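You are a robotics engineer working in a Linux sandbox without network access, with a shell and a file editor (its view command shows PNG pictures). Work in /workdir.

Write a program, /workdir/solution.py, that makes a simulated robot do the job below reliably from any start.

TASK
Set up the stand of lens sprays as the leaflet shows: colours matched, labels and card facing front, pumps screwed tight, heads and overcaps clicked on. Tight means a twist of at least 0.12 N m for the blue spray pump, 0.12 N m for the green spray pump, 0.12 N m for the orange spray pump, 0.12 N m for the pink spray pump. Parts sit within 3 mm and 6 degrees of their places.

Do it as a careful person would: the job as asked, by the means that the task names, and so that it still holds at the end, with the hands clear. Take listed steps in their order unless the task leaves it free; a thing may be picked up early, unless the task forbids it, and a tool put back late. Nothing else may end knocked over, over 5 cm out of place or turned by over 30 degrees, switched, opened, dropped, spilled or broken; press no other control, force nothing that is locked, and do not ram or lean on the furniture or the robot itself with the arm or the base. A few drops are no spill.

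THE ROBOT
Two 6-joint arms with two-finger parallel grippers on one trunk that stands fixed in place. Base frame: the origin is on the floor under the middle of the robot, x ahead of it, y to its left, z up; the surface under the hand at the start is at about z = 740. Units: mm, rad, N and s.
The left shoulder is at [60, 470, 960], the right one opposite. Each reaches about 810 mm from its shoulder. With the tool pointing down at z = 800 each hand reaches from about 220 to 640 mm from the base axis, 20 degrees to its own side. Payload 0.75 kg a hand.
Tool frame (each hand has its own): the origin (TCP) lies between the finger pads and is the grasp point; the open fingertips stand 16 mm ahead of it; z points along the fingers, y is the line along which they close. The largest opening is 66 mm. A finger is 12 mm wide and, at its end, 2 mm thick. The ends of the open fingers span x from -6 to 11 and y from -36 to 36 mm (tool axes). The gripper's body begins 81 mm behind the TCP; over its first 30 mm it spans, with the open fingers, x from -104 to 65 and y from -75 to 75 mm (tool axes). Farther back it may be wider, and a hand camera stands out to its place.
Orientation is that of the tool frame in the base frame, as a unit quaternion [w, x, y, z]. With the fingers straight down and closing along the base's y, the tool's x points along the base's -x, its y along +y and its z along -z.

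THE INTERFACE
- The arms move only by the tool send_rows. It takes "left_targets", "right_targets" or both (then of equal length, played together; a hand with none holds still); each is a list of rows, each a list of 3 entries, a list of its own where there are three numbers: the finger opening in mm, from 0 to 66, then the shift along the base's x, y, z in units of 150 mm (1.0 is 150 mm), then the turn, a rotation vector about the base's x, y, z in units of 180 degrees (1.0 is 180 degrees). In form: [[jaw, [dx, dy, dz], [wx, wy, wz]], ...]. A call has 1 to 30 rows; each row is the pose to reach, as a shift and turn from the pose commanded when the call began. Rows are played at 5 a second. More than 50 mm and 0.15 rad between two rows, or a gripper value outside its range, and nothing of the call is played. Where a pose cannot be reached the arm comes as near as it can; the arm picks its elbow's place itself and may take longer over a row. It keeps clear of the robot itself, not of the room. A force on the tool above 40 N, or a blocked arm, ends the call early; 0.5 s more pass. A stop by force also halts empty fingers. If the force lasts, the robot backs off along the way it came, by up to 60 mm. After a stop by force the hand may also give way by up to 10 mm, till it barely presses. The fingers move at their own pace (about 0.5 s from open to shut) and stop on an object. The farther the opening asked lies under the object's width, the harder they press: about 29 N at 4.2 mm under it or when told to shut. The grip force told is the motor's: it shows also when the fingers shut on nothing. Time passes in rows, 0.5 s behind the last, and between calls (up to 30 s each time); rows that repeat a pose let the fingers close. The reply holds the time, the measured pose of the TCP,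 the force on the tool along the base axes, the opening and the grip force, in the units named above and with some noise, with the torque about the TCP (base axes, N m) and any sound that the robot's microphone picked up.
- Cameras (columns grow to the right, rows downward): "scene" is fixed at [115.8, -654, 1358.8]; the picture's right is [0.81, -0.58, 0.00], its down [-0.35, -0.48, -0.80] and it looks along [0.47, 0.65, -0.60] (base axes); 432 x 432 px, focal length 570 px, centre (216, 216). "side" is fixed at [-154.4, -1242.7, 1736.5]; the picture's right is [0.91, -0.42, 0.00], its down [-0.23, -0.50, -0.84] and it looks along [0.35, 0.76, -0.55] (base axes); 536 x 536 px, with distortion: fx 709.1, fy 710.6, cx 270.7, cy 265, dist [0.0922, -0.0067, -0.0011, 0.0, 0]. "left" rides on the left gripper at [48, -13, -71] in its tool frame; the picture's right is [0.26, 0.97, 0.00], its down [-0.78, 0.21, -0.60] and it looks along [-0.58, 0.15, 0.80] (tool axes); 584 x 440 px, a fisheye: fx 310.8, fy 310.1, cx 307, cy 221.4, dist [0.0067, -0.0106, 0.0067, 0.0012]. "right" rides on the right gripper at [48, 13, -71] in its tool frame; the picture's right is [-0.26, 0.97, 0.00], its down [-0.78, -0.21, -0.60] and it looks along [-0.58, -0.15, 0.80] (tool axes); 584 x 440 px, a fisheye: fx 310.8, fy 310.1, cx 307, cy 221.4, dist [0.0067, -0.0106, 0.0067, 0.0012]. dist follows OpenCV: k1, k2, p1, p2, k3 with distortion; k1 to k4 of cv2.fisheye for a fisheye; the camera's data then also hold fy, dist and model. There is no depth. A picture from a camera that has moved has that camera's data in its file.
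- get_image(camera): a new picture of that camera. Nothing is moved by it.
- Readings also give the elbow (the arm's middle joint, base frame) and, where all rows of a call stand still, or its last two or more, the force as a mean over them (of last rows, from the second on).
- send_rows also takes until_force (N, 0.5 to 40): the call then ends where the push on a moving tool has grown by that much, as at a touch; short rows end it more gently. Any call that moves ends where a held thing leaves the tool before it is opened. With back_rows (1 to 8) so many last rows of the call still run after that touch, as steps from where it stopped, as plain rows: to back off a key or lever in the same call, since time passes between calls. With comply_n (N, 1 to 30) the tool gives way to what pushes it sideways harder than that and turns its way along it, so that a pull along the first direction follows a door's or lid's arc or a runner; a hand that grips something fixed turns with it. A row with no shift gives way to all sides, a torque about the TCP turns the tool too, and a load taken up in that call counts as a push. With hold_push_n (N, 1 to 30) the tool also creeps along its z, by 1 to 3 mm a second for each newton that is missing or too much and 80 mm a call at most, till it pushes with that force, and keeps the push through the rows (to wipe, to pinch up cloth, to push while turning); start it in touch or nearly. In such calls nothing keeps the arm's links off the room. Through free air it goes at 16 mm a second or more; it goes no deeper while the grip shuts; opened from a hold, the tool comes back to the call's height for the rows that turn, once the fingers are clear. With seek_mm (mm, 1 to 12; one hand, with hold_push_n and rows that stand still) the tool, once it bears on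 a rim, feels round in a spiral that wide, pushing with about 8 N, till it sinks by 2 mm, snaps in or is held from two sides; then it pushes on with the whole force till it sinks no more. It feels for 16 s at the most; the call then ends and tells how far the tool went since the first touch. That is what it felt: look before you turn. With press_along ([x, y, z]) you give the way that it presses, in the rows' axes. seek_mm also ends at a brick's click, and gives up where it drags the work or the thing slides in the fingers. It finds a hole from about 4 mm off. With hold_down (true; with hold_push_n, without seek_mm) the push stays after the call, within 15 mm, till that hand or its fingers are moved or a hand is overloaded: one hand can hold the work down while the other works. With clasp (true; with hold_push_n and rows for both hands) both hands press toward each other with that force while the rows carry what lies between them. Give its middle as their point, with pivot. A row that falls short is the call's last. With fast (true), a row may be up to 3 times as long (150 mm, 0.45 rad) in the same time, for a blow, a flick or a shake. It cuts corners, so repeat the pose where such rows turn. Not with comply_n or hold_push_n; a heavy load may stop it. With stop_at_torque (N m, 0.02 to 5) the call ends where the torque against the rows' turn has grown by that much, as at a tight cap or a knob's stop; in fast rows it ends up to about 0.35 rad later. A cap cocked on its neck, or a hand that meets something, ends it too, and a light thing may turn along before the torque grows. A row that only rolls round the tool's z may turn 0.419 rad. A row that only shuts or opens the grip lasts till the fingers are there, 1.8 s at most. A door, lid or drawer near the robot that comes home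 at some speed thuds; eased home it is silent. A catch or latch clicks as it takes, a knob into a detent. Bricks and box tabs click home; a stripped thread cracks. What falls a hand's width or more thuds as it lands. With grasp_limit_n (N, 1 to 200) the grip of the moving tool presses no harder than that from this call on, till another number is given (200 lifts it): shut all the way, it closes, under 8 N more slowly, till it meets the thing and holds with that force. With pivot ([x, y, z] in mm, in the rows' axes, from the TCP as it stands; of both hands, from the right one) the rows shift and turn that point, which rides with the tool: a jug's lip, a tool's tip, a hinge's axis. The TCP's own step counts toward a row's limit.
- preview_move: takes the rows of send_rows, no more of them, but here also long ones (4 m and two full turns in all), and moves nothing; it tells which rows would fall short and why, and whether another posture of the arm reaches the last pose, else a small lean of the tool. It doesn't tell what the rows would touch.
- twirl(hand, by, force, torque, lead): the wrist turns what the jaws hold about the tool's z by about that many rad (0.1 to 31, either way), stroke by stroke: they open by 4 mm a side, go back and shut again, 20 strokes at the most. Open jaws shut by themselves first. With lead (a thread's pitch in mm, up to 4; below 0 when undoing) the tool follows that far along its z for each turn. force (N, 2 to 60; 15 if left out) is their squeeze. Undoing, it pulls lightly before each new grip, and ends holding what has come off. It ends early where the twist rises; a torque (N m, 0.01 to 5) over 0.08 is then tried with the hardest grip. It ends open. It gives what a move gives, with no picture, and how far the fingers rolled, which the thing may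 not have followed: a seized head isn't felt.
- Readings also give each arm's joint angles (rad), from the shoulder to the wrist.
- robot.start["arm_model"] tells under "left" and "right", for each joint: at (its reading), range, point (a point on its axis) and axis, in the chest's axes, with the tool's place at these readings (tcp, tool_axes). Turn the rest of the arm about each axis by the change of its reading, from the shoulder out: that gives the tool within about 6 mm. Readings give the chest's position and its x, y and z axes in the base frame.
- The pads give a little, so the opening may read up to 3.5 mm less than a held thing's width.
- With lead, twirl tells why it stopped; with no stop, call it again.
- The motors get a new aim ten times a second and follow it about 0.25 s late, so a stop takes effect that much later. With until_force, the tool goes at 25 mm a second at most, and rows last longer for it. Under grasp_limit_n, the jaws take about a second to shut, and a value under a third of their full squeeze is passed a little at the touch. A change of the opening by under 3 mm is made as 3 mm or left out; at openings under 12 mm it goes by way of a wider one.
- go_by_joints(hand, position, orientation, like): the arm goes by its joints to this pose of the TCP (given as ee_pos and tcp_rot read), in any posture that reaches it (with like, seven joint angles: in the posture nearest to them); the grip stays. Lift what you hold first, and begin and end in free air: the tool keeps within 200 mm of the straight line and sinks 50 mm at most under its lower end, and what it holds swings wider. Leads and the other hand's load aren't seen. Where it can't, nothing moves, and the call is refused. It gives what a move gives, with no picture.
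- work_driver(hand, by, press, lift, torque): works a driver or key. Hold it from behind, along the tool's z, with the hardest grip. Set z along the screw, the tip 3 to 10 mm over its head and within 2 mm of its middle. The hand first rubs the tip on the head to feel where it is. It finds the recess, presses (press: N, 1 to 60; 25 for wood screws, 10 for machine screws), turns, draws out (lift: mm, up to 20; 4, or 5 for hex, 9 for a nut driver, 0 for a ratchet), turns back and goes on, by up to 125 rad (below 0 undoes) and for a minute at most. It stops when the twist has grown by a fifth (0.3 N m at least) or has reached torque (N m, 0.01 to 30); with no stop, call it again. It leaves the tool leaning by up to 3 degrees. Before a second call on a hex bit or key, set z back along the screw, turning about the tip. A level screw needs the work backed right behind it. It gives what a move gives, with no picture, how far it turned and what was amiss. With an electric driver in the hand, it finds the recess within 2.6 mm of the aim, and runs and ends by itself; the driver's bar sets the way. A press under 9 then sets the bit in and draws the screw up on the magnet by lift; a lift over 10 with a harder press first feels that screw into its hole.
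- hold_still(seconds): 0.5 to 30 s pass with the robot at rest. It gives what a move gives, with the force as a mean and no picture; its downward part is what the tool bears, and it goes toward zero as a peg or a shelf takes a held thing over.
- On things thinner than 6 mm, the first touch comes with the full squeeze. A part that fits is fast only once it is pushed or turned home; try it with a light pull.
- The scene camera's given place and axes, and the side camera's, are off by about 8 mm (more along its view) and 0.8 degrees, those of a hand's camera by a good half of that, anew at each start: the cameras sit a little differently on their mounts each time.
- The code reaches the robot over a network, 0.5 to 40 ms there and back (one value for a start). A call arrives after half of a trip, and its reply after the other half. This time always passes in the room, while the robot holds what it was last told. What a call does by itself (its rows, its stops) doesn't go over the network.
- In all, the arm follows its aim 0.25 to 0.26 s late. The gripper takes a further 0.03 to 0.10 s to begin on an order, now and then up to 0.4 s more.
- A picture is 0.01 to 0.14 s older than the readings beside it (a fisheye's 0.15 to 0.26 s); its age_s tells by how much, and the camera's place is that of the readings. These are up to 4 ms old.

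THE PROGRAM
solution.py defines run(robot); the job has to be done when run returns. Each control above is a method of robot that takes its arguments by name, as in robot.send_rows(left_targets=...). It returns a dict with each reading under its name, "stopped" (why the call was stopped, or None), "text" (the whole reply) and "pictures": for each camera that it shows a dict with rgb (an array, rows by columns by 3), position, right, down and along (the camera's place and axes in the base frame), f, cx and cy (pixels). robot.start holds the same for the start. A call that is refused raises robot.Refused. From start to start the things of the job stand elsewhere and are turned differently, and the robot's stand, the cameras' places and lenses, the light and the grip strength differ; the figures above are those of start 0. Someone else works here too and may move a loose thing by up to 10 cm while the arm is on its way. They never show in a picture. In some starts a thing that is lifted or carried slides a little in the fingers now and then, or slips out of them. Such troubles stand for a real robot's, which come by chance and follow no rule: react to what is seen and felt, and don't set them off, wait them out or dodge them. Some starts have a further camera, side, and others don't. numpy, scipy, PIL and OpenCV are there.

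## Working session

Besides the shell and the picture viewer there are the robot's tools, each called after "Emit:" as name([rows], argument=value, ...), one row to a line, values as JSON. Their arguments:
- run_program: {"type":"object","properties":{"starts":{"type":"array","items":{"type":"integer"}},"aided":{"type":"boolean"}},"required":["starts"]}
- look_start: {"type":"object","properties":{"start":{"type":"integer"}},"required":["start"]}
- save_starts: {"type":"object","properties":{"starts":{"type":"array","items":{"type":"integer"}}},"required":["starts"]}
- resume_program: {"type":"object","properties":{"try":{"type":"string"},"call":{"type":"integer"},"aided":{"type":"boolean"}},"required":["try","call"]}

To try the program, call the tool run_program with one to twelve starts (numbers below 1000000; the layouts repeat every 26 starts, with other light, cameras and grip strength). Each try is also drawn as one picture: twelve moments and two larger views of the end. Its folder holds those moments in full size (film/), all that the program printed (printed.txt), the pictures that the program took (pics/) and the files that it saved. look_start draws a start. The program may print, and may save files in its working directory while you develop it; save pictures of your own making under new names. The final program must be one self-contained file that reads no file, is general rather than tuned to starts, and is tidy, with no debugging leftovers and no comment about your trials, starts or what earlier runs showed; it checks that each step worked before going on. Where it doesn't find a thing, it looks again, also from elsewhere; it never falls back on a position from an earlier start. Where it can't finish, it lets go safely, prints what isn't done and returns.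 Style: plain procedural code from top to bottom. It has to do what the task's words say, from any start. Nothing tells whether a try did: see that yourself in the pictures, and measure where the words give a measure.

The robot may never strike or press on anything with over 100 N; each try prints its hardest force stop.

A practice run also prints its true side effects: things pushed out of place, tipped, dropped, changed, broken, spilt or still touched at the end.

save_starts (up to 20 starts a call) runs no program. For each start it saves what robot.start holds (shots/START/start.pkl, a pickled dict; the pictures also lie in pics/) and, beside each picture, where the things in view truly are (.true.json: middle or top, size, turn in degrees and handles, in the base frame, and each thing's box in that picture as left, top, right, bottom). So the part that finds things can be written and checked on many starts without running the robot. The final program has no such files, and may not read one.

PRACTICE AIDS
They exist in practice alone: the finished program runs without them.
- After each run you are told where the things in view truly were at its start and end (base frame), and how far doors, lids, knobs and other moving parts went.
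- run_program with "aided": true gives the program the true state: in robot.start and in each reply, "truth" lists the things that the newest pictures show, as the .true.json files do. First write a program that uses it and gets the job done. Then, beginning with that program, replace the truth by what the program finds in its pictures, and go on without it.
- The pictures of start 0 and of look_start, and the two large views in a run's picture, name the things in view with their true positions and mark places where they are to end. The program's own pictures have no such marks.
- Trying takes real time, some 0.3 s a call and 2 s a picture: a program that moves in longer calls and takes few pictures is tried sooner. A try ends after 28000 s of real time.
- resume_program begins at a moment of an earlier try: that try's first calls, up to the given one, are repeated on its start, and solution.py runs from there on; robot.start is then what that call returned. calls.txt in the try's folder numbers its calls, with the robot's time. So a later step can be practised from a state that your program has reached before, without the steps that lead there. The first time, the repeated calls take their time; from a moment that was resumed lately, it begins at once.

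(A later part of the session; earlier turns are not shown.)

Emit:
run_program(starts=[1,15,20], aided=true)

```text
start 1: the program ran to its end; ended at 147 s after 98 calls; force stops 0; side effects: sp header is still touched; picture: runs/019_start1/film.png
truly, at the start (base frame, mm): blue atomiser bottle middle [379.0, -32.0, 786.0], turned 36.0 degrees; green atomiser bottle middle [542.0, 234.0, 786.0], turned 116.0 degrees; orange atomiser bottle middle [311.0, 5.0, 786.0], turned -18.0 degrees; pink atomiser bottle middle [642.0, 106.0, 777.0], turned 152.0 degrees; header card middle [590.0, 130.0, 835.0], turned -90.0 degrees; blue spray pump middle [588.0, -165.0, 795.0], turned -90.0 degrees; blue spray head middle [443.0, -285.0, 756.0], turned -90.0 degrees; blue overcap middle [385.0, -235.0, 760.0], turned 149.0 degrees; green spray pump middle [588.0, -285.0, 795.0], turned -90.0 degrees; green spray head middle [486.0, -295.0, 756.0], turned 112.0 degrees; green overcap middle [323.0, -220.0, 762.0], turned -90.0 degrees; orange spray pump middle [588.0, -105.0, 795.0], turned -90.0 degrees; orange spray head middle [443.0, -220.0, 756.0], turned -90.0 degrees; orange overcap middle [383.0, -285.0, 762.0], turned -90.0 degrees; pink spray pump middle [588.0, -225.0, 795.0], turned -90.0 degrees; pink spray head middle [503.0, -220.0, 756.0], turned -90.0 degrees
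truly, at the end (base frame, mm): blue atomiser bottle middle [379.0, -32.0, 786.0], turned 36.0 degrees; green atomiser bottle middle [542.0, 234.0, 786.0], turned 116.0 degrees; orange atomiser bottle middle [311.0, 5.0, 786.0], turned -18.0 degrees; pink atomiser bottle middle [642.0, 106.0, 777.0], turned 152.0 degrees; header card middle [513.0, -36.0, 903.0], turned -90.0 degrees; blue spray pump middle [588.0, -165.0, 795.0], turned -90.0 degrees; blue spray head middle [443.0, -285.0, 756.0], turned -90.0 degrees; blue overcap middle [385.0, -235.0, 760.0], turned 149.0 degrees; green spray pump middle [588.0, -285.0, 795.0], turned -90.0 degrees; green spray head middle [486.0, -295.0, 756.0], turned 112.0 degrees; green overcap middle [323.0, -220.0, 762.0], turned -90.0 degrees; orange spray pump middle [588.0, -105.0, 795.0], turned -90.0 degrees; orange spray head middle [443.0, -220.0, 756.0], turned -90.0 degrees; orange overcap middle [383.0, -285.0, 762.0], turned -90.0 degrees; pink spray pump middle [588.0, -225.0, 795.0], turned -90.0 degrees; pink spray head middle [503.0, -220.0, 756.0], turned -90.0 degrees
  24 inspect pink bottle [647.48 101.29 772.89] [-0.69 -0.72  0.  ] 1.0 None ((2.120304970645196), (0.0))
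  24 rest fit pink bottle 0.42 [ 0.15 -0.56 -0.04] [-0.    0.    0.66]
MARK found 53
  24 unsure ('bottle', 'green') [550.23 225.12 780.75]
  24 unsure ('cap', 'blue') [ 384.59 -240.4   760.06]
  24 unsure ('head', 'green') [ 484.5  -303.04  757.18]
  24 PLAN card ([('left', (3), [([-86.0, 30.0], '', 3.1), ([-91.0, 30.0], '', 0.8)])], (4))
  25 rest fit card 0.65 [-0.88 -0.76 -1.21] [-0.62  0.47 -0.04]
  26 rest fit card 0.52 [ 0.22 -0.38  0.14] [ 0.07  0.17 -0.12]
  27 rest fit card 0.5 [ 0.28 -0.29  0.05] [-0.15 -0.2  -0.05]
  27 width 2.5 24.5
MARK card_held 67
  28 held fit card 0.61 0.49 [-1.1  -0.45  1.96] [-0.11 -0.2   0.38]
  29 held fit card 0.61 0.48 [-1.58 -0.01  0.38] [-0.05 -0.05  0.16]
  29   corner [ 2.84 -0.78 12.15] [-0.48 -0.61 -0.04]
  30 held fit card 0.61 0.49 [0.6  0.09 0.54] [-0.12 -0.13 -0.08]
  30   corner [ 2.21 -0.37  8.44] [-0.41 -0.26  0.1 ]
  31 held fit card 0.36 0.36 [ 4.61 -4.21 -4.31] [ 1.2  -0.03 -1.65]
  31   corner [-2.14  6.81  3.14] [-0.26  1.78  0.2 ]
  32 held fit card 0.51 0.41 [1.42 0.02 1.03] [-0.37 -0.16  0.67]
  32   corner [ 0.6   6.84 -2.07] [-0.27  0.34  0.04]
MARK card_in 79
  33 held fit card 0.56 0.45 [ 0.1  -1.3   1.46] [-0.09  0.09  0.35]
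  33   going [   0.15 -108.94   16.74   -1.05  110.73   28.61] [-3.0, 4.9, 3.5]
  34 held fit card 0.62 0.49 [-2.4   0.02 -0.11] [0.27 0.08 0.24]
  34   going [  -0.69 -114.51   18.6    -1.07  105.29   28.06] [4.9, -2.4, 5.2]
  35 held fit card 0.65 0.52 [-3.99  1.13  7.84] [-1.1  -3.04  0.54]
  35   going [  -0.77 -121.01   18.4    -3.86   98.97   17.63] [-4.8, 3.4, 5.4]
  36 held fit card 0.64 0.51 [-2.69 -1.83  3.11] [ 0.54 -1.11 -0.31]
  36   going [  -3.27 -120.05   17.89   -4.53   99.92   14.03] [-8.5, 5.9, 5.4]
  37 held fit card 0.64 0.52 [-5.54 -3.46  7.95] [ 1.47 -4.12 -0.93]
  37   level [  -4.45 -121.27   19.77   -4.68   97.89    0.57] [-4.2, 3.7, 8.6]
card: it does not go into the groove
  37 TROUBLE card_to_slot 94
MARK card_held 94
  38 held fit card 0.13 0.19 [-8.94  3.71  7.58] [ 1.46 -0.82  4.08]
card: the card is not seen over the stand
  38 TROUBLE card_to_slot 98
MARK end 98

start 15: the program ran to its end; ended at 117 s after 69 calls; force stops 1, the hardest at 40 N; side effects: sp header is still touched; picture: runs/019_start15/film.png
truly, at the start (base frame, mm): blue atomiser bottle middle [468.0, 144.0, 786.0], turned -173.0 degrees; green atomiser bottle middle [489.0, -92.0, 786.0], turned -110.0 degrees; orange atomiser bottle middle [387.0, -52.0, 786.0], turned -94.0 degrees; pink atomiser bottle middle [481.0, -20.0, 786.0], turned 65.0 degrees; header card middle [690.0, 80.0, 835.0], turned -90.0 degrees; blue spray pump middle [688.0, -215.0, 795.0], turned -90.0 degrees; blue spray head middle [542.0, -353.0, 756.0], turned 20.0 degrees; blue overcap middle [469.0, -270.0, 760.0], turned -161.0 degrees; green spray pump middle [688.0, -335.0, 795.0], turned -90.0 degrees; green spray head middle [587.0, -347.0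, 756.0], turned 170.0 degrees; green overcap middle [407.0, -271.0, 760.0], turned -55.0 degrees; orange spray pump middle [688.0, -155.0, 795.0], turned -90.0 degrees; orange spray head middle [543.0, -270.0, 756.0], turned -90.0 degrees; orange overcap middle [483.0, -335.0, 762.0], turned -90.0 degrees; pink spray pump middle [688.0, -275.0, 795.0], turned -90.0 degrees; pink spray head middle [584.0, -263.0, 756.0], turned -4.0 degrees
truly, at the end (base frame, mm): blue atomiser bottle middle [430.0, 103.0, 786.0], turned -170.0 degrees; green atomiser bottle middle [464.0, -132.0, 786.0], turned -107.0 degrees; orange atomiser bottle middle [360.0, -98.0, 786.0], turned -91.0 degrees; pink atomiser bottle middle [452.0, -60.0, 786.0], turned 68.0 degrees; header card middle [642.0, -2.0, 885.0], turned -82.0 degrees; blue spray pump middle [669.0, -244.0, 795.0], turned -87.0 degrees; blue spray head middle [530.0, -390.0, 756.0], turned 23.0 degrees; blue overcap middle [453.0, -310.0, 760.0], turned 112.0 degrees; green spray pump middle [675.0, -364.0, 795.0], turned -87.0 degrees; green spray head middle [575.0, -381.0, 756.0], turned 174.0 degrees; green overcap middle [396.0, -312.0, 760.0], turned 38.0 degrees; orange spray pump middle [666.0, -184.0, 795.0], turned -87.0 degrees; orange spray head middle [527.0, -307.0, 756.0], turned -87.0 degrees; orange overcap middle [471.0, -375.0, 762.0], turned -87.0 degrees; pink spray pump middle [672.0, -304.0, 795.0], turned -87.0 degrees; pink spray head middle [568.0, -298.0, 756.0], turned -1.0 degrees
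MARK found 48
  22 unsure ('bottle', 'pink') [482.88 -22.97 781.51]
  22 unsure ('head', 'blue') [ 541.5  -355.25  755.11]
  22 unsure ('head', 'pink') [ 583.68 -265.95  755.5 ]
  22 PLAN card ([('left', (3), [([-73.0, 20.0], '', 17.9), ([-91.0, 20.0], '', 4.3)])], (17))
  23 rest fit card 0.65 [ 3.76 -1.28  4.19] [-0.3  -0.79  0.09]
  24 rest fit card 0.56 [-1.16  0.52 -0.53] [ 0.05 -0.09 -0.13]
  25 rest fit card 0.53 [-0.1  -0.19 -0.68] [ 0.12  0.2  -0.08]
  25 width 6.0 32.6
  25   SAID stops so far: 1, the hardest at 40 N | stopped in row 3 (left hand): the force on the tool passed its limit at 40 N (the readings are from after the stop); the commanded pose is now the measured one
card: the left arm was stopped: stopped in row 3 (left hand): the force on the tool passed its limit at 40 N (the readings are from after the stop); the commanded pose is now the measured one
  25 TROUBLE card_to_slot 66
MARK card_held 66
  25   SAID stops so far: 1, the hardest at 40 N
  25   SAID stops so far: 1, the hardest at 40 N
  26 held fit card 0.06 0.12 [ 12.14  -0.31 -29.22] [-1.91 17.92 -0.59]
card: the card is not seen over the stand
  26 TROUBLE card_to_slot 69
MARK end 69

start 20: the program ran to its end; ended at 190 s after 125 calls; force stops 0; side effects: sp header is still touched; picture: runs/019_start20/film.png
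truly, at the start (base frame, mm): blue atomiser bottle middle [432.0, 167.0, 786.0], turned 65.0 degrees; green atomiser bottle middle [727.0, 229.0, 777.0], turned -177.0 degrees; orange atomiser bottle middle [416.0, 302.0, 786.0], turned -84.0 degrees; pink atomiser bottle middle [443.0, 358.0, 786.0], turned -29.0 degrees; header card middle [640.0, 230.0, 835.0], turned -90.0 degrees; blue spray pump middle [638.0, -65.0, 795.0], turned -90.0 degrees; blue spray head middle [493.0, -185.0, 756.0], turned -90.0 degrees; blue overcap middle [433.0, -120.0, 762.0], turned -90.0 degrees; green spray pump middle [638.0, -185.0, 795.0], turned -90.0 degrees; green spray head middle [553.0, -185.0, 756.0], turned -90.0 degrees; green overcap middle [373.0, -120.0, 762.0], turned -90.0 degrees; orange spray pump middle [638.0, -5.0, 795.0], turned -90.0 degrees; orange spray head middle [493.0, -120.0, 756.0], turned -90.0 degrees; orange overcap middle [423.0, -175.0, 760.0], turned 163.0 degrees; pink spray pump middle [638.0, -125.0, 795.0], turned -90.0 degrees; pink spray head middle [536.0, -100.0, 756.0], turned -158.0 degrees
truly, at the end (base frame, mm): blue atomiser bottle middle [432.0, 167.0, 786.0], turned 65.0 degrees; green atomiser bottle middle [727.0, 229.0, 777.0], turned -177.0 degrees; orange atomiser bottle middle [416.0, 302.0, 786.0], turned -84.0 degrees; pink atomiser bottle middle [443.0, 358.0, 786.0], turned -29.0 degrees; header card middle [641.0, 225.0, 860.0], turned -90.0 degrees; blue spray pump middle [638.0, -65.0, 795.0], turned -90.0 degrees; blue spray head middle [493.0, -185.0, 756.0], turned -90.0 degrees; blue overcap middle [433.0, -120.0, 762.0], turned -90.0 degrees; green spray pump middle [638.0, -185.0, 795.0], turned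 -90.0 degrees; green spray head middle [553.0, -185.0, 756.0], turned -90.0 degrees; green overcap middle [373.0, -120.0, 762.0], turned -90.0 degrees; orange spray pump middle [638.0, -5.0, 795.0], turned -90.0 degrees; orange spray head middle [493.0, -120.0, 756.0], turned -90.0 degrees; orange overcap middle [424.0, -173.0, 760.0], turned 73.0 degrees; pink spray pump middle [638.0, -125.0, 795.0], turned -90.0 degrees; pink spray head middle [536.0, -100.0, 756.0], turned -158.0 degrees
 card 0.57 [ 0.11 -0.19  0.03] [-0.04  0.06 -0.03]
  27 width 2.2 30.8
MARK card_held 67
  28 held fit card 0.72 0.58 [ 0.28 -0.29 -0.39] [-0.2   0.67 -0.02]
  29 held fit card 0.71 0.57 [-0.52  0.04 -0.5 ] [-0.05 -0.06  0.03]
  29   corner [-2.32  2.6   7.48] [-0.04  0.63  0.07]
  30 held fit card 0.71 0.57 [ 0.6   0.48 -0.43] [0.03 0.05 0.2 ]
  30   corner [0.37 1.68 3.31] [ 0.04 -0.07  0.12]
  31 held fit card 0.72 0.58 [-1.34 -0.24 -0.27] [-0.03 -0.09 -0.14]
  31   corner [0.99 0.67 3.26] [-0.05 -0.19  0.17]
  32 held fit card 0.72 0.58 [0.09 0.15 0.25] [-0.09 -0.03  0.08]
  32   corner [0.4  0.62 1.05] [ 0.04 -0.15  0.19]
  33 held fit card 0.72 0.58 [ 1.12 -0.32  0.21] [ 0.03  0.12 -0.11]
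  33   corner [ 0.29  0.88 -0.87] [ 0.06 -0.18  0.22]
  34 held fit card 0.72 0.58 [-0.63  0.1   0.3 ] [ 0.04 -0.05  0.07]
  34   corner [ 0.82  0.37 -2.09] [ 0.06 -0.28  0.19]
MARK card_in 83
  35 held fit card 0.73 0.59 [ 0.42  0.02 -0.2 ] [-0.02  0.05  0.07]
  35   going [   0.92 -109.09   13.78    0.12  110.48   27.49] [0.2, 0.1, 2.7]
  36 held fit card 0.75 0.6 [-0.23 -0.06 -0.47] [-0.07  0.03 -0.07]
  36   going [   1.06 -109.97   10.48    0.48  109.61   24.07] [0.4, 1.1, 2.7]
  37 held fit card 0.74 0.59 [-0.06  0.48  0.4 ] [0.3  0.06 0.42]
  37   going [   1.05 -110.34    5.94    0.6   109.26   19.2 ] [1.8, 0.2, 2.7]
  38 held fit card 0.75 0.6 [ 0.16  0.32 -0.02] [-0.29 -0.02 -0.09]
  38   going [   0.67 -109.85    1.08    0.6   109.74   14.56] [-3.2, 1.8, 2.5]
  39 held fit card 0.75 0.6 [ 0.08 -0.69  0.21] [ 0.36 -0.15 -0.18]
  39   level [   1.12 -110.4    -1.39    0.95  109.6    -1.1 ] [9.7, -5.8, -1.2]
  40 rest fit stand 0.4 [ 0.05  0.72 -1.35] [-0.   -0.   -0.09]
  40 rest fit card 0.73 [-0.94  0.78 -0.75] [-0.18  1.4  -0.42]
  40 MISS card [   0.15 -110.71   -0.56    0.78  109.29   -1.32] [-0.19  1.27 -0.15]
MARK parked 101
  40 PLAN card ([('left', (3), [([-87.0, 30.0], '', 3.0), ([-90.0, 30.0], '', 5.0)])], (4))
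  41 rest fit card 0.68 [ 0.36 -0.58  0.71] [-0.05  0.33 -0.1 ]
  42 rest fit card 0.59 [-0.17  0.33  0.2 ] [0.1  0.01 0.04]
  43 rest fit card 0.57 [-0.05  0.07  0.05] [-0.01  0.02 -0.02]
  43 width 2.2 31.2
MARK card_held 117
  44 held fit card 0.35 0.28 [-0.56 -0.7  -0.33] [ 0.1  -0.93 -0.18]
card: the card is not seen over the stand
  44 TROUBLE card_to_holder 121
MARK card_held 121
  45 held fit card 0.37 0.3 [-0.2   0.35  1.78] [ 0.41 -0.34  0.2 ]
card: the card is not seen over the stand
  45 TROUBLE card_to_holder 125
MARK end 125
```

```bash
cd /workdir && ls && wc -l src/*.py dev/*.py && cat mk.sh && cat src/a_arm.py
```

```text
__pycache__
dev
mk.sh
pics
runs
shots
solution.py
src
start0
tools
   137 src/a_arm.py
   166 src/b_move.py
   175 src/c_cam.py
   107 src/d_shape.py
   145 src/e_see.py
   137 src/f_plan.py
   137 src/g_grasp.py
   289 src/h_find.py
   277 src/i_ops.py
   271 src/j_job.py
    31 dev/common.py
    26 dev/dbg.py
    56 dev/dims.py
    38 dev/e1.py
    10 dev/e10.py
    17 dev/e11.py
     9 dev/e12.py
    27 dev/e2.py
    37 dev/e3.py
    28 dev/e4.py
    42 dev/e5.py
    23 dev/e6.py
    21 dev/e7.py
    15 dev/e8.py
    15 dev/e9.py
    18 dev/fake.py
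    19 dev/findtest.py
    28 dev/fitf.py
    44 dev/fitk.py
    43 dev/fitk2.py
    30 dev/k.py
    49 dev/lib.py
    19 dev/plantest.py
     7 dev/save.py
     1 dev/saved.py
    75 dev/sfm.py
     7 dev/sub.py
  2576 total
#!/bin/bash
cd /workdir; cat src/[a-y]_*.py dev/dbg.py dev/common.py "$@" > solution.py; python3 -m py_compile solution.py
"""Sets up the stand of lens sprays: bottles, pumps, heads, overcaps and header card."""
import cv2
import numpy as np
from scipy import sparse
from scipy.sparse.csgraph import connected_components
from scipy.spatial import ConvexHull
from scipy.spatial.transform import Rotation

# ---------------------------------------------------------------- frames and arm geometry
# A pose is a 4 x 4 matrix in the base frame; lengths are in mm, angles in rad.

HANDS = ("left", "right")
SIDE = {"left": -1.0, "right": 1.0}
OTHER = {"left": "right", "right": "left"}
UPPER_ARM, FOREARM, TOOL_LENGTH, ELBOW_BEND = 305.85, 300.0, 199.7, 0.196
TOOL_AXES = np.array([[0.0, 0, 1], [0, 1, 0], [-1, 0, 0]])
JOINT_LOW = np.array([-1.2, -1.0, 0.44, -2.0, 0.25, -2.95])
JOINT_HIGH = np.array([2.6, 1.2, 2.75, 2.0, 2.1, 2.95])
UP = np.array([0.0, 0, 1])
DEG = np.pi / 180

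STATE = {}


class Failed(Exception):
    """A step could not be done."""


def turn(axis, angle):
    """Rotation matrices about the x (0), y (1) or z (2) axis."""
    angle = np.asarray(angle, float)
    i, j = (axis + 1) % 3, (axis + 2) % 3
    rot = np.zeros(angle.shape + (3, 3))
    rot[..., axis, axis] = 1
    rot[..., i, i] = rot[..., j, j] = np.cos(angle)
    rot[..., j, i] = np.sin(angle)
    rot[..., i, j] = -np.sin(angle)
    return rot


def pose(place=(0, 0, 0), rot=np.eye(3)):
    place = np.asarray(place, float)
    frame = np.zeros(np.broadcast_shapes(place.shape[:-1], rot.shape[:-2]) + (4, 4))
    frame[..., :3, :3], frame[..., :3, 3], frame[..., 3, 3] = rot, place, 1
    return frame


def inverse(frame):
    return np.linalg.inv(frame)


def moved(frame, shift):
    return pose(frame[..., :3, 3] + shift, frame[..., :3, :3])


def apply(frame, points):
    return np.asarray(points, float) @ frame[..., :3, :3].swapaxes(-1, -2) + (
        frame[..., None, :3, 3] if np.ndim(points) > 1 else frame[..., :3, 3])


def rotvec(rot):
    return Rotation.from_matrix(rot).as_rotvec()


def spin(vector):
    return Rotation.from_rotvec(vector).as_matrix()


def norm(vectors):
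    return np.linalg.norm(vectors, axis=-1)


def unit(vectors):
    return vectors / (norm(vectors)[..., None] + 1e-12)


def wrap(angle):
    return (angle + np.pi) % (2 * np.pi) - np.pi


def aimed(heading, pitch, roll=0.0):
    """Tool axes with the fingers pointing along a heading and pitched down."""
    return turn(2, heading) @ turn(1, pitch) @ turn(0, roll) @ TOOL_AXES


def shoulder(hand):
    return np.array([60.0, -470 * SIDE[hand], 960])


def linkage(hand, q):
    """Tool pose, joint places and joint axes for one or many sets of six joint angles."""
    side, q = SIDE[hand], np.moveaxis(np.asarray(q, float), -1, 0)
    waist = turn(2, side * q[0])
    base = shoulder(hand) + 0 * waist[..., 2]
    elbow = base + (waist @ turn(1, q[1] + ELBOW_BEND))[..., 2] * UPPER_ARM
    fore = waist @ turn(1, q[1] + q[2] - np.pi / 2)
    wrist = elbow + fore[..., 0] * FOREARM
    bent = fore @ turn(0, side * q[3]) @ turn(1, q[4])
    tool = pose(wrist + bent[..., 0] * TOOL_LENGTH, bent @ turn(0, side * q[5]) @ TOOL_AXES)
    places = np.stack([base, base, elbow, wrist, wrist, wrist], -2)
    axes = np.stack([side * waist[..., 2], waist[..., 1], waist[..., 1],
                     side * fore[..., 0], bent[..., 1], side * bent[..., 0]], -2)
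    return tool, places, axes


def forward(hand, q):
    return linkage(hand, q)[0]


def jacobian(hand, q, point):
    """Shift of a point on the tool and turn of the tool for each joint's turn."""
    _, places, axes = linkage(hand, q)
    return np.vstack([np.cross(axes, point - places).T, axes.T])


def solve_joints(hand, tool):
    """Joint angles for one or many tool poses; a pose out of reach gives a straight elbow."""
    side, rot = SIDE[hand], tool[..., :3, :3]
    wrist = tool[..., :3, 3] - rot[..., 2] * TOOL_LENGTH - shoulder(hand)
    cosine = (norm(wrist) ** 2 - UPPER_ARM ** 2 - FOREARM ** 2) / (2 * UPPER_ARM * FOREARM)
    bend = np.arccos(np.clip(cosine, -1, 1))
    waist = np.arctan2(wrist[..., 1], wrist[..., 0])
    lean = np.arctan2(norm(wrist[..., :2]), wrist[..., 2]) - np.arctan2(
        FOREARM * np.sin(bend), UPPER_ARM + FOREARM * np.cos(bend))
    rest = (turn(2, waist) @ turn(1, lean + bend - np.pi / 2)).swapaxes(-1, -2) @ rot @ TOOL_AXES.T
    return np.stack([side * waist, lean - ELBOW_BEND, bend + ELBOW_BEND,
                     side * np.arctan2(rest[..., 1, 0], -rest[..., 2, 0]),
                     np.arccos(np.clip(rest[..., 0, 0], -1, 1)),
                     side * np.arctan2(rest[..., 0, 1], rest[..., 0, 2])], -1)


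def joint_room(hand, tool):
    """How far the joint nearest to its limit is from it (below 0: out of reach)."""
    q = solve_joints(hand, tool) - STATE["offset"][hand]
    return np.minimum(q - JOINT_LOW, JOINT_HIGH - q).min(-1)
```

```bash
cd /workdir && cat src/b_move.py src/c_cam.py
```

```text
# ---------------------------------------------------------------- moving the soft arms
# Joint angles here are true ones: the reading plus the calibrated offset. The motors' aim
# lies beyond them by the sag under gravity, the friction and a bias that is learnt on the way.

FRICTION = np.array([0.0012, 0.012, 0.005, 0.0035, 0.005, 0.003])
STIFFNESS = np.array([400.0, 250, 220, 150, 100, 20]) * 1000


def call(name, **arguments):
    try:
        reply = getattr(STATE["robot"], name)(**arguments)
    except STATE["robot"].Refused as refusal:
        raise Failed(f"{name} was refused: {refusal}")
    if "left_ee_pos" in reply:
        STATE["reading"] = reply
    STATE["snaps"] += "heard: snap" in reply["text"]
    return reply


def read_arm(hand, reading):
    """Joint angles and tool pose as the motors report them."""
    q = np.array(reading[hand + "_joint angles"], float)[[0, 1, 3, 4, 5, 6]]
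    return q, pose(reading[hand + "_ee_pos"], forward(hand, q)[:3, :3])


def joints(hand):
    return read_arm(hand, STATE["reading"])[0] + STATE["offset"][hand]


def tool_pose(hand, reading=None):
    q, tool = read_arm(hand, reading or STATE["reading"])
    return moved(forward(hand, q + STATE["offset"][hand]), tool[:3, 3] - forward(hand, q)[:3, 3])


def opening(hand):
    return STATE["reading"][hand + "_grip_width"]


def sag(hand, q):
    tool, _, axes = linkage(hand, q)
    lever = axes @ np.cross(tool[:3, 2], -UP)
    fore = np.cos(q[1] + q[2] - np.pi / 2)
    return np.array([0, 16 * (np.sin(q[1] + ELBOW_BEND) + 0.6 * fore + 0.15 * lever[1]),
                     7 * (fore + 0.25 * lever[2]), 10 * lever[3], 6 * lever[4], 0]) / 1000


def play(hand, aims, jaw=None, pace=30.0, rest=0, **options):
    """Takes the motors' aim through joint angles, at so many mm a row."""
    if jaw is not None:
        STATE["jaw"][hand] = float(np.clip(jaw, 0, 66))
    path = [STATE["aim"][hand]]
    for aim in aims:
        line = np.linspace(path[-1], aim, 9)
        tools = forward(hand, line)
        turns = norm(rotvec(tools[1:, :3, :3] @ tools[:-1, :3, :3].swapaxes(1, 2)))
        rows = max(8 * norm(np.diff(tools[:, :3, 3], axis=0)).max() / pace, 8 * turns.max() / 0.12,
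                   np.abs(aim - path[-1]).max() / 0.15, 1)
        path += list(np.linspace(path[-1], aim, int(np.ceil(rows)) + 1)[1:])
    path = path[1:] + [path[-1]] * rest
    for part in np.array_split(np.array(path), (len(path) + 23) // 24):
        begin, tools = forward(hand, STATE["aim"][hand]), forward(hand, part)
        shifts = (tools[:, :3, 3] - begin[:3, 3]) / 150
        turns = rotvec(tools[:, :3, :3] @ begin[:3, :3].T) / np.pi
        rows = [[STATE["jaw"][hand], s.tolist(), t.tolist()] for s, t in zip(shifts, turns)]
        reply = call("send_rows", **{hand + "_targets": rows}, **options)
        if reply["stopped"] or "out of reach" in reply["text"]:
            resume(hand)
            raise Failed(f"the {hand} arm was stopped: {reply['stopped'] or 'out of reach'}")
        STATE["aim"][hand] = part[-1]


def resume(hand):
    """Gives the motors a known aim, at the place where the arm is."""
    q = joints(hand)
    aim = q - STATE["offset"][hand] - sag(hand, q) + STATE["bias"][hand]
    aim[2] = max(aim[2], 0.3)
    tool = forward(hand, aim)
    call("go_by_joints", hand=hand, position=tool[:3, 3].tolist(),
         orientation=np.roll(Rotation.from_matrix(tool[:3, :3]).as_quat(), 1).tolist(),
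         like=np.insert(aim, 2, 0).tolist())
    STATE["aim"][hand], STATE["drag"][hand] = aim, np.zeros(6)


def drive(hand, path, force=None, point=None, **options):
    """Goes through true joint angles; with a force, the arm leans on a point with it."""
    aims, last, drag = [], joints(hand), STATE["drag"][hand]
    for q in path:
        drag = np.where(np.abs(q - last) > 0.0012, np.sign(q - last), drag)
        aim = q - STATE["offset"][hand] - sag(hand, q) + FRICTION * drag + STATE["bias"][hand]
        if force is not None:
            aim = aim + jacobian(hand, q, point)[:3].T @ force / STIFFNESS
        aims.append(aim)
        last = q
    STATE["drag"][hand] = drag
    play(hand, aims, **options)


def learn_bias(hand):
    """After a move in free air: what the aim holds beyond sag and friction."""
    q = joints(hand)
    bias = STATE["aim"][hand] - q + STATE["offset"][hand] + sag(hand, q) - FRICTION * STATE["drag"][hand]
    STATE["bias"][hand] = np.clip(bias, -0.035, 0.035)


def line_to(hand, goal, step=12.0):
    """Joint angles along the straight way to a tool pose."""
    begin = tool_pose(hand)
    shift, twist = goal[:3, 3] - begin[:3, 3], rotvec(goal[:3, :3] @ begin[:3, :3].T)
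    share = np.linspace(0, 1, int(max(norm(shift) / step, norm(twist) / 0.1)) + 2)[1:, None]
    tools = pose(begin[:3, 3] + share * shift, spin(share * twist) @ begin[:3, :3])
    if joint_room(hand, tools).min() < -0.1:
        raise Failed(f"the {hand} arm cannot reach along its way")
    return solve_joints(hand, tools)


def slide(hand, goal, step=12.0, **options):
    drive(hand, line_to(hand, goal, step), **options)
    learn_bias(hand)


def steer(hand, goal, spot, drop, gain):
    """One small step down; only the light joints correct sideways, so the sticky ones keep their way."""
    tool, light = tool_pose(hand), [0, 3, 4, 5]
    point, weight = apply(tool, spot), np.r_[3, 3, 0.5, np.full(3, 70.0)]
    slopes = jacobian(hand, joints(hand), point)
    error = np.r_[(apply(goal, spot) - point) * (1, 1, 0), rotvec(goal[:3, :3] @ tool[:3, :3].T)] * weight
    part, aside = slopes[:, light] * weight[:, None], np.zeros(6)
    aside[light] = gain * np.linalg.solve(part.T @ part + 150 * np.eye(4), part.T @ error)
    change = aside + np.linalg.solve(slopes, -np.r_[drop * UP, 0, 0, 0])
    drag = np.where((np.abs(change) > 0.0004) & np.isin(np.arange(6), light), np.sign(change), STATE["drag"][hand])
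    aim, STATE["drag"][hand] = STATE["aim"][hand] + change + FRICTION * (drag - STATE["drag"][hand]), drag
    play(hand, [aim], pace=2.5)


def descend(hand, goal, spot, entry=0.0, lowest=0.0, step=4.0, within=0.45):
    """Lowers a spot of the tool along the plumb line through its goal, steering down to the entry.

    Returns the height over the goal at which it bears on something or stops.
    """
    lag, waited, snaps = -5.0, 0, STATE["snaps"]
    for _ in range(45):
        miss = apply(tool_pose(hand), spot) - apply(goal, spot)
        guided = miss[2] < entry - 0.5
        gate = not guided and miss[2] < entry + 2 and norm(miss[:2]) > within and waited < 4
        if lag > 3.5 or STATE["snaps"] > snaps or (miss[2] < lowest + 0.6 and not gate):
            break
        drop = 0 if gate else min(step, miss[2] - lowest, miss[2] - entry - 1 if miss[2] > entry + 2 else step)
        steer(hand, goal, spot, drop, 0 if guided or lag > 1.5 else 0.8)
        sunk = miss[2] - (apply(tool_pose(hand), spot) - apply(goal, spot))[2]
        lag, waited = 0.0 if sunk > 0.8 * drop > 0 and lag < 1 else lag + drop - sunk, waited + gate
    return miss[2]


def set_jaw(hand, jaw, **options):
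    play(hand, [], jaw=jaw, rest=3, **options)


def take_over(robot):
    STATE.update(robot=robot, reading=robot.start, things={}, lens={}, snaps=0)
    for name, size in (("offset", 6), ("mount", 6), ("aim", 6), ("drag", 6), ("bias", 6)):
        STATE[name] = {hand: np.zeros(size) for hand in HANDS}
    STATE["jaw"] = {hand: 66.0 for hand in HANDS}
    for hand in HANDS:
        resume(hand)


# ---------------------------------------------------------------- cameras

def make_view(hand, picture, reading):
    """A hand camera's picture together with the arm's readings at that moment."""
    q, tool = read_arm(hand, reading)
    left, _, right = np.linalg.svd(np.array([picture["right"], picture["down"], picture["along"]]).T)
    view = {"hand": hand, "rgb": np.asarray(picture["rgb"], np.uint8), "q": q,
            "slip": tool[:3, 3] - forward(hand, q)[:3, 3],
            "mount": inverse(tool) @ pose(picture["position"], left @ right),
            "focal": np.array([picture["f"], picture["fy"]]),
            "middle": np.array([picture["cx"], picture["cy"]]), "dist": np.asarray(picture["dist"]),
            "hands": {h: (tool_pose(h, reading), reading[h + "_grip_width"]) for h in HANDS}}
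    place_view(view, STATE["offset"][hand], STATE["mount"][hand])
    return view


def camera_pose(view, offset, mount):
    tool = moved(forward(view["hand"], view["q"] + offset), view["slip"])
    return tool, tool @ pose(view["mount"][:3, 3] + mount[:3], spin(mount[3:]) @ view["mount"][:3, :3])


def place_view(view, offset, mount):
    tool, view["eye"] = camera_pose(view, offset, mount)
    view["hands"][view["hand"]] = (tool, view["hands"][view["hand"]][1])


def look(hand):
    picture = call("get_image", camera=hand)["pictures"][hand]
    return make_view(hand, picture, STATE["reading"])


def bent_angle(view, angle):
    k = view["dist"]
    return 1 + angle ** 2 * (k[0] + angle ** 2 * (k[1] + angle ** 2 * (k[2] + angle ** 2 * k[3])))


def project(view, points):
    """Pixels of points of the base frame."""
    local = (points - view["eye"][:3, 3]) @ view["eye"][:3, :3]
    angle = np.minimum(np.arctan2(norm(local[..., :2]), local[..., 2]), 1.5)
    return view["middle"] + view["focal"] * unit(local[..., :2]) * (angle * bent_angle(view, angle))[..., None]


def local_rays(view, pixels):
    flat = (np.asarray(pixels, float) - view["middle"]) / view["focal"]
    angle = norm(flat)
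    for _ in range(5):
        angle = norm(flat) / bent_angle(view, angle)
    return np.concatenate([unit(flat) * np.sin(angle)[..., None], np.cos(angle)[..., None]], -1)


def rays(view, pixels):
    return local_rays(view, pixels) @ view["eye"][:3, :3].T


def on_level(view, pixels, height):
    """Where the rays through pixels meet a level plane."""
    ray, eye = rays(view, pixels), view["eye"][:3, 3]
    return eye + ray * ((height - eye[2]) / np.minimum(ray[..., 2], -1e-3))[..., None]


def in_picture(view, pixels, margin=2):
    rows, columns = view["rgb"].shape[:2]
    return ((pixels >= margin) & (pixels <= (columns - 1 - margin, rows - 1 - margin))).all(-1) & (
        norm((pixels - view["middle"]) / view["focal"]) < 1.05)


def sample(image, pixels):
    """Interpolated values of an image at pixels."""
    flat = np.asarray(pixels, np.float32).reshape(-1, 2)
    padded = np.resize(flat, (len(flat) // 1000 + 1, 1000, 2))
    values = cv2.remap(image, padded, None, cv2.INTER_LINEAR)
    return values.reshape((-1,) + image.shape[2:])[:len(flat)].reshape(np.shape(pixels)[:-1] + image.shape[2:])


# ---------------------------------------------------------------- self-calibration
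# The readings are off by an angle at each joint, and each camera sits a little askew.
# Both are found by bundle adjustment over picture features seen from many postures.

def feature_tracks(views):
    """For features seen in three pictures or more: picture number, feature number and ray."""
    sift = cv2.SIFT_create(nfeatures=1200, contrastThreshold=0.015)
    pixels, marks = [], []
    for view in views:
        points, described = sift.detectAndCompute(cv2.cvtColor(view["rgb"], cv2.COLOR_RGB2GRAY), None)
        pixels.append(np.array([point.pt for point in points]) - 0.25)
        marks.append(np.sqrt(described / described.sum(1, keepdims=True)))
    first = np.cumsum([0] + [len(p) for p in pixels])
    world = [rays(view, p) for view, p in zip(views, pixels)]
    links = []
    for i in range(len(views)):
        for j in range(i):
            gap = np.sqrt(np.maximum(2 - 2 * marks[i] @ marks[j].T, 0))
            b, two = gap.argmin(1), np.partition(gap, 1, axis=1)
            a = np.nonzero((two[:, 0] < 0.72 * two[:, 1]) & (gap.argmin(0)[b] == np.arange(len(b))))[0]
            b = b[a]
            base = unit(views[i]["eye"][:3, 3] - views[j]["eye"][:3, 3])
            across = np.abs((unit(np.cross(base, world[i][a])) * world[j][b]).sum(1))
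            keep = (across < 0.1) & (norm(pixels[i][a] - pixels[j][b]) > 4)
            if keep.sum() >= 10:
                links.append(np.c_[a + first[i], b + first[j]][keep])
    if not links:
        raise Failed("the pictures have too little in common to calibrate the arms")
    links = np.vstack(links)
    graph = sparse.coo_matrix((np.ones(len(links)), links.T), shape=(first[-1],) * 2)
    track = connected_components(graph, directed=False)[1]
    shot = np.repeat(np.arange(len(views)), np.diff(first))
    counts = np.zeros((track.max() + 1, len(views)), int)
    np.add.at(counts, (track, shot), 1)
    keep = ((counts.sum(1) >= 3) & (counts.max(1) == 1))[track]
    seen = np.vstack([local_rays(view, p) for view, p in zip(views, pixels)])
    return shot[keep], np.unique(track[keep], return_inverse=True)[1], seen[keep]


def calibrate(views):
    """Finds joint offsets and camera mounts; returns the features' places in the base frame."""
    shot, track, seen = feature_tracks(views)
    count, total = len(views), track.max() + 1
    spread = np.r_[np.tile([.015, .008, .008, .04, .025, .03, .25, .25, .25, .002, .002, .003], 2),
                   np.tile([.25, .25, .25, .0008, .0008, .0008], count)]
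    unknown = np.zeros(len(spread))

    def eye(number, values):
        own = values[12 * HANDS.index(views[number]["hand"]):][:12]
        frame = camera_pose(views[number], own[:6], STATE["mount"][views[number]["hand"]] + own[6:])[1]
        wobble = values[24 + 6 * number:][:6]
        return pose(frame[:3, 3] + wobble[:3], spin(wobble[3:]) @ frame[:3, :3])

    for step in range(22):
        eyes = np.array([eye(i, unknown) for i in range(count)])
        chain = np.zeros((6 * count, len(unknown)))
        chain[:, 24:] = np.eye(6 * count)
        for i in range(count):
            for k in 12 * HANDS.index(views[i]["hand"]) + np.arange(12):
                nudged = eye(i, unknown + 1e-5 * (np.arange(len(unknown)) == k))
                chain[6 * i:6 * i + 6, k] = np.r_[nudged[:3, 3] - eyes[i, :3, 3],
                                                  rotvec(nudged[:3, :3] @ eyes[i, :3, :3].T)] / 1e-5
        origin, ray = eyes[shot, :3, 3], np.einsum("nij,nj->ni", eyes[shot, :3, :3], seen)
        across = np.eye(3) - ray[:, :, None] * ray[:, None]
        scale, weight = max(0.05 * 0.75 ** step, 0.0015), np.ones(len(shot))
        for _ in range(4):
            hold, pull = np.zeros((total, 3, 3)) + 1e-12 * np.eye(3), np.zeros((total, 3))
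            np.add.at(hold, track, across * weight[:, None, None])
            np.add.at(pull, track, np.einsum("nij,nj->ni", across, origin) * weight[:, None])
            points = np.linalg.solve(hold, pull[..., None])[..., 0]
            far, miss = norm(points[track] - origin), unit(points[track] - origin) - ray
            trust = (far > 80) / (1 + (norm(miss) / scale) ** 2) ** 2
            weight = trust / (far + 1) ** 2 + 1e-12
        root = np.sqrt(trust)[:, None, None] / max(scale, 0.002)
        by_point = across / (far[:, None, None] + 1) * root
        by_eye = np.concatenate([-by_point, -np.cross(ray[:, None], np.eye(3)) * root], 2)
        lines = np.arange(len(shot) + 1)
        of_eye = sparse.bsr_matrix((by_eye, shot, lines), shape=(3 * len(shot), 6 * count)).tocsr()
        of_point = sparse.bsr_matrix((by_point, track, lines), shape=(3 * len(shot), 3 * total)).tocsr()
        blocks = np.zeros((total, 3, 3)) + 1e-6 * np.eye(3)
        np.add.at(blocks, track, by_point.swapaxes(1, 2) @ by_point)
        loose = sparse.bsr_matrix((np.linalg.inv(blocks), np.arange(total), np.arange(total + 1))).tocsr()
        mixed, error = of_eye.T @ of_point, (miss * root[:, 0]).ravel()
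        normal = chain.T @ (of_eye.T @ of_eye - mixed @ loose @ mixed.T).toarray() @ chain
        slope = chain.T @ (of_eye.T @ error - mixed @ (loose @ (of_point.T @ error)))
        unknown -= np.linalg.solve(normal + np.diag(spread ** -2.0), slope + unknown / spread ** 2)
    good = norm(miss) < 0.004
    for number, hand in enumerate(HANDS):
        if good[np.array([view["hand"] == hand for view in views])[shot]].sum() < 200:
            raise Failed(f"the {hand} arm could not be calibrated")
    eyes = [eye(number, unknown) for number in range(count)]
    for number, hand in enumerate(HANDS):
        STATE["offset"][hand] = unknown[12 * number:][:6]
        STATE["mount"][hand] = STATE["mount"][hand] + unknown[12 * number + 6:][:6]
    for view, frame in zip(views, eyes):
        place_view(view, STATE["offset"][view["hand"]], STATE["mount"][view["hand"]])
        view["eye"] = frame
    return points[np.bincount(track, good) >= 3]
```

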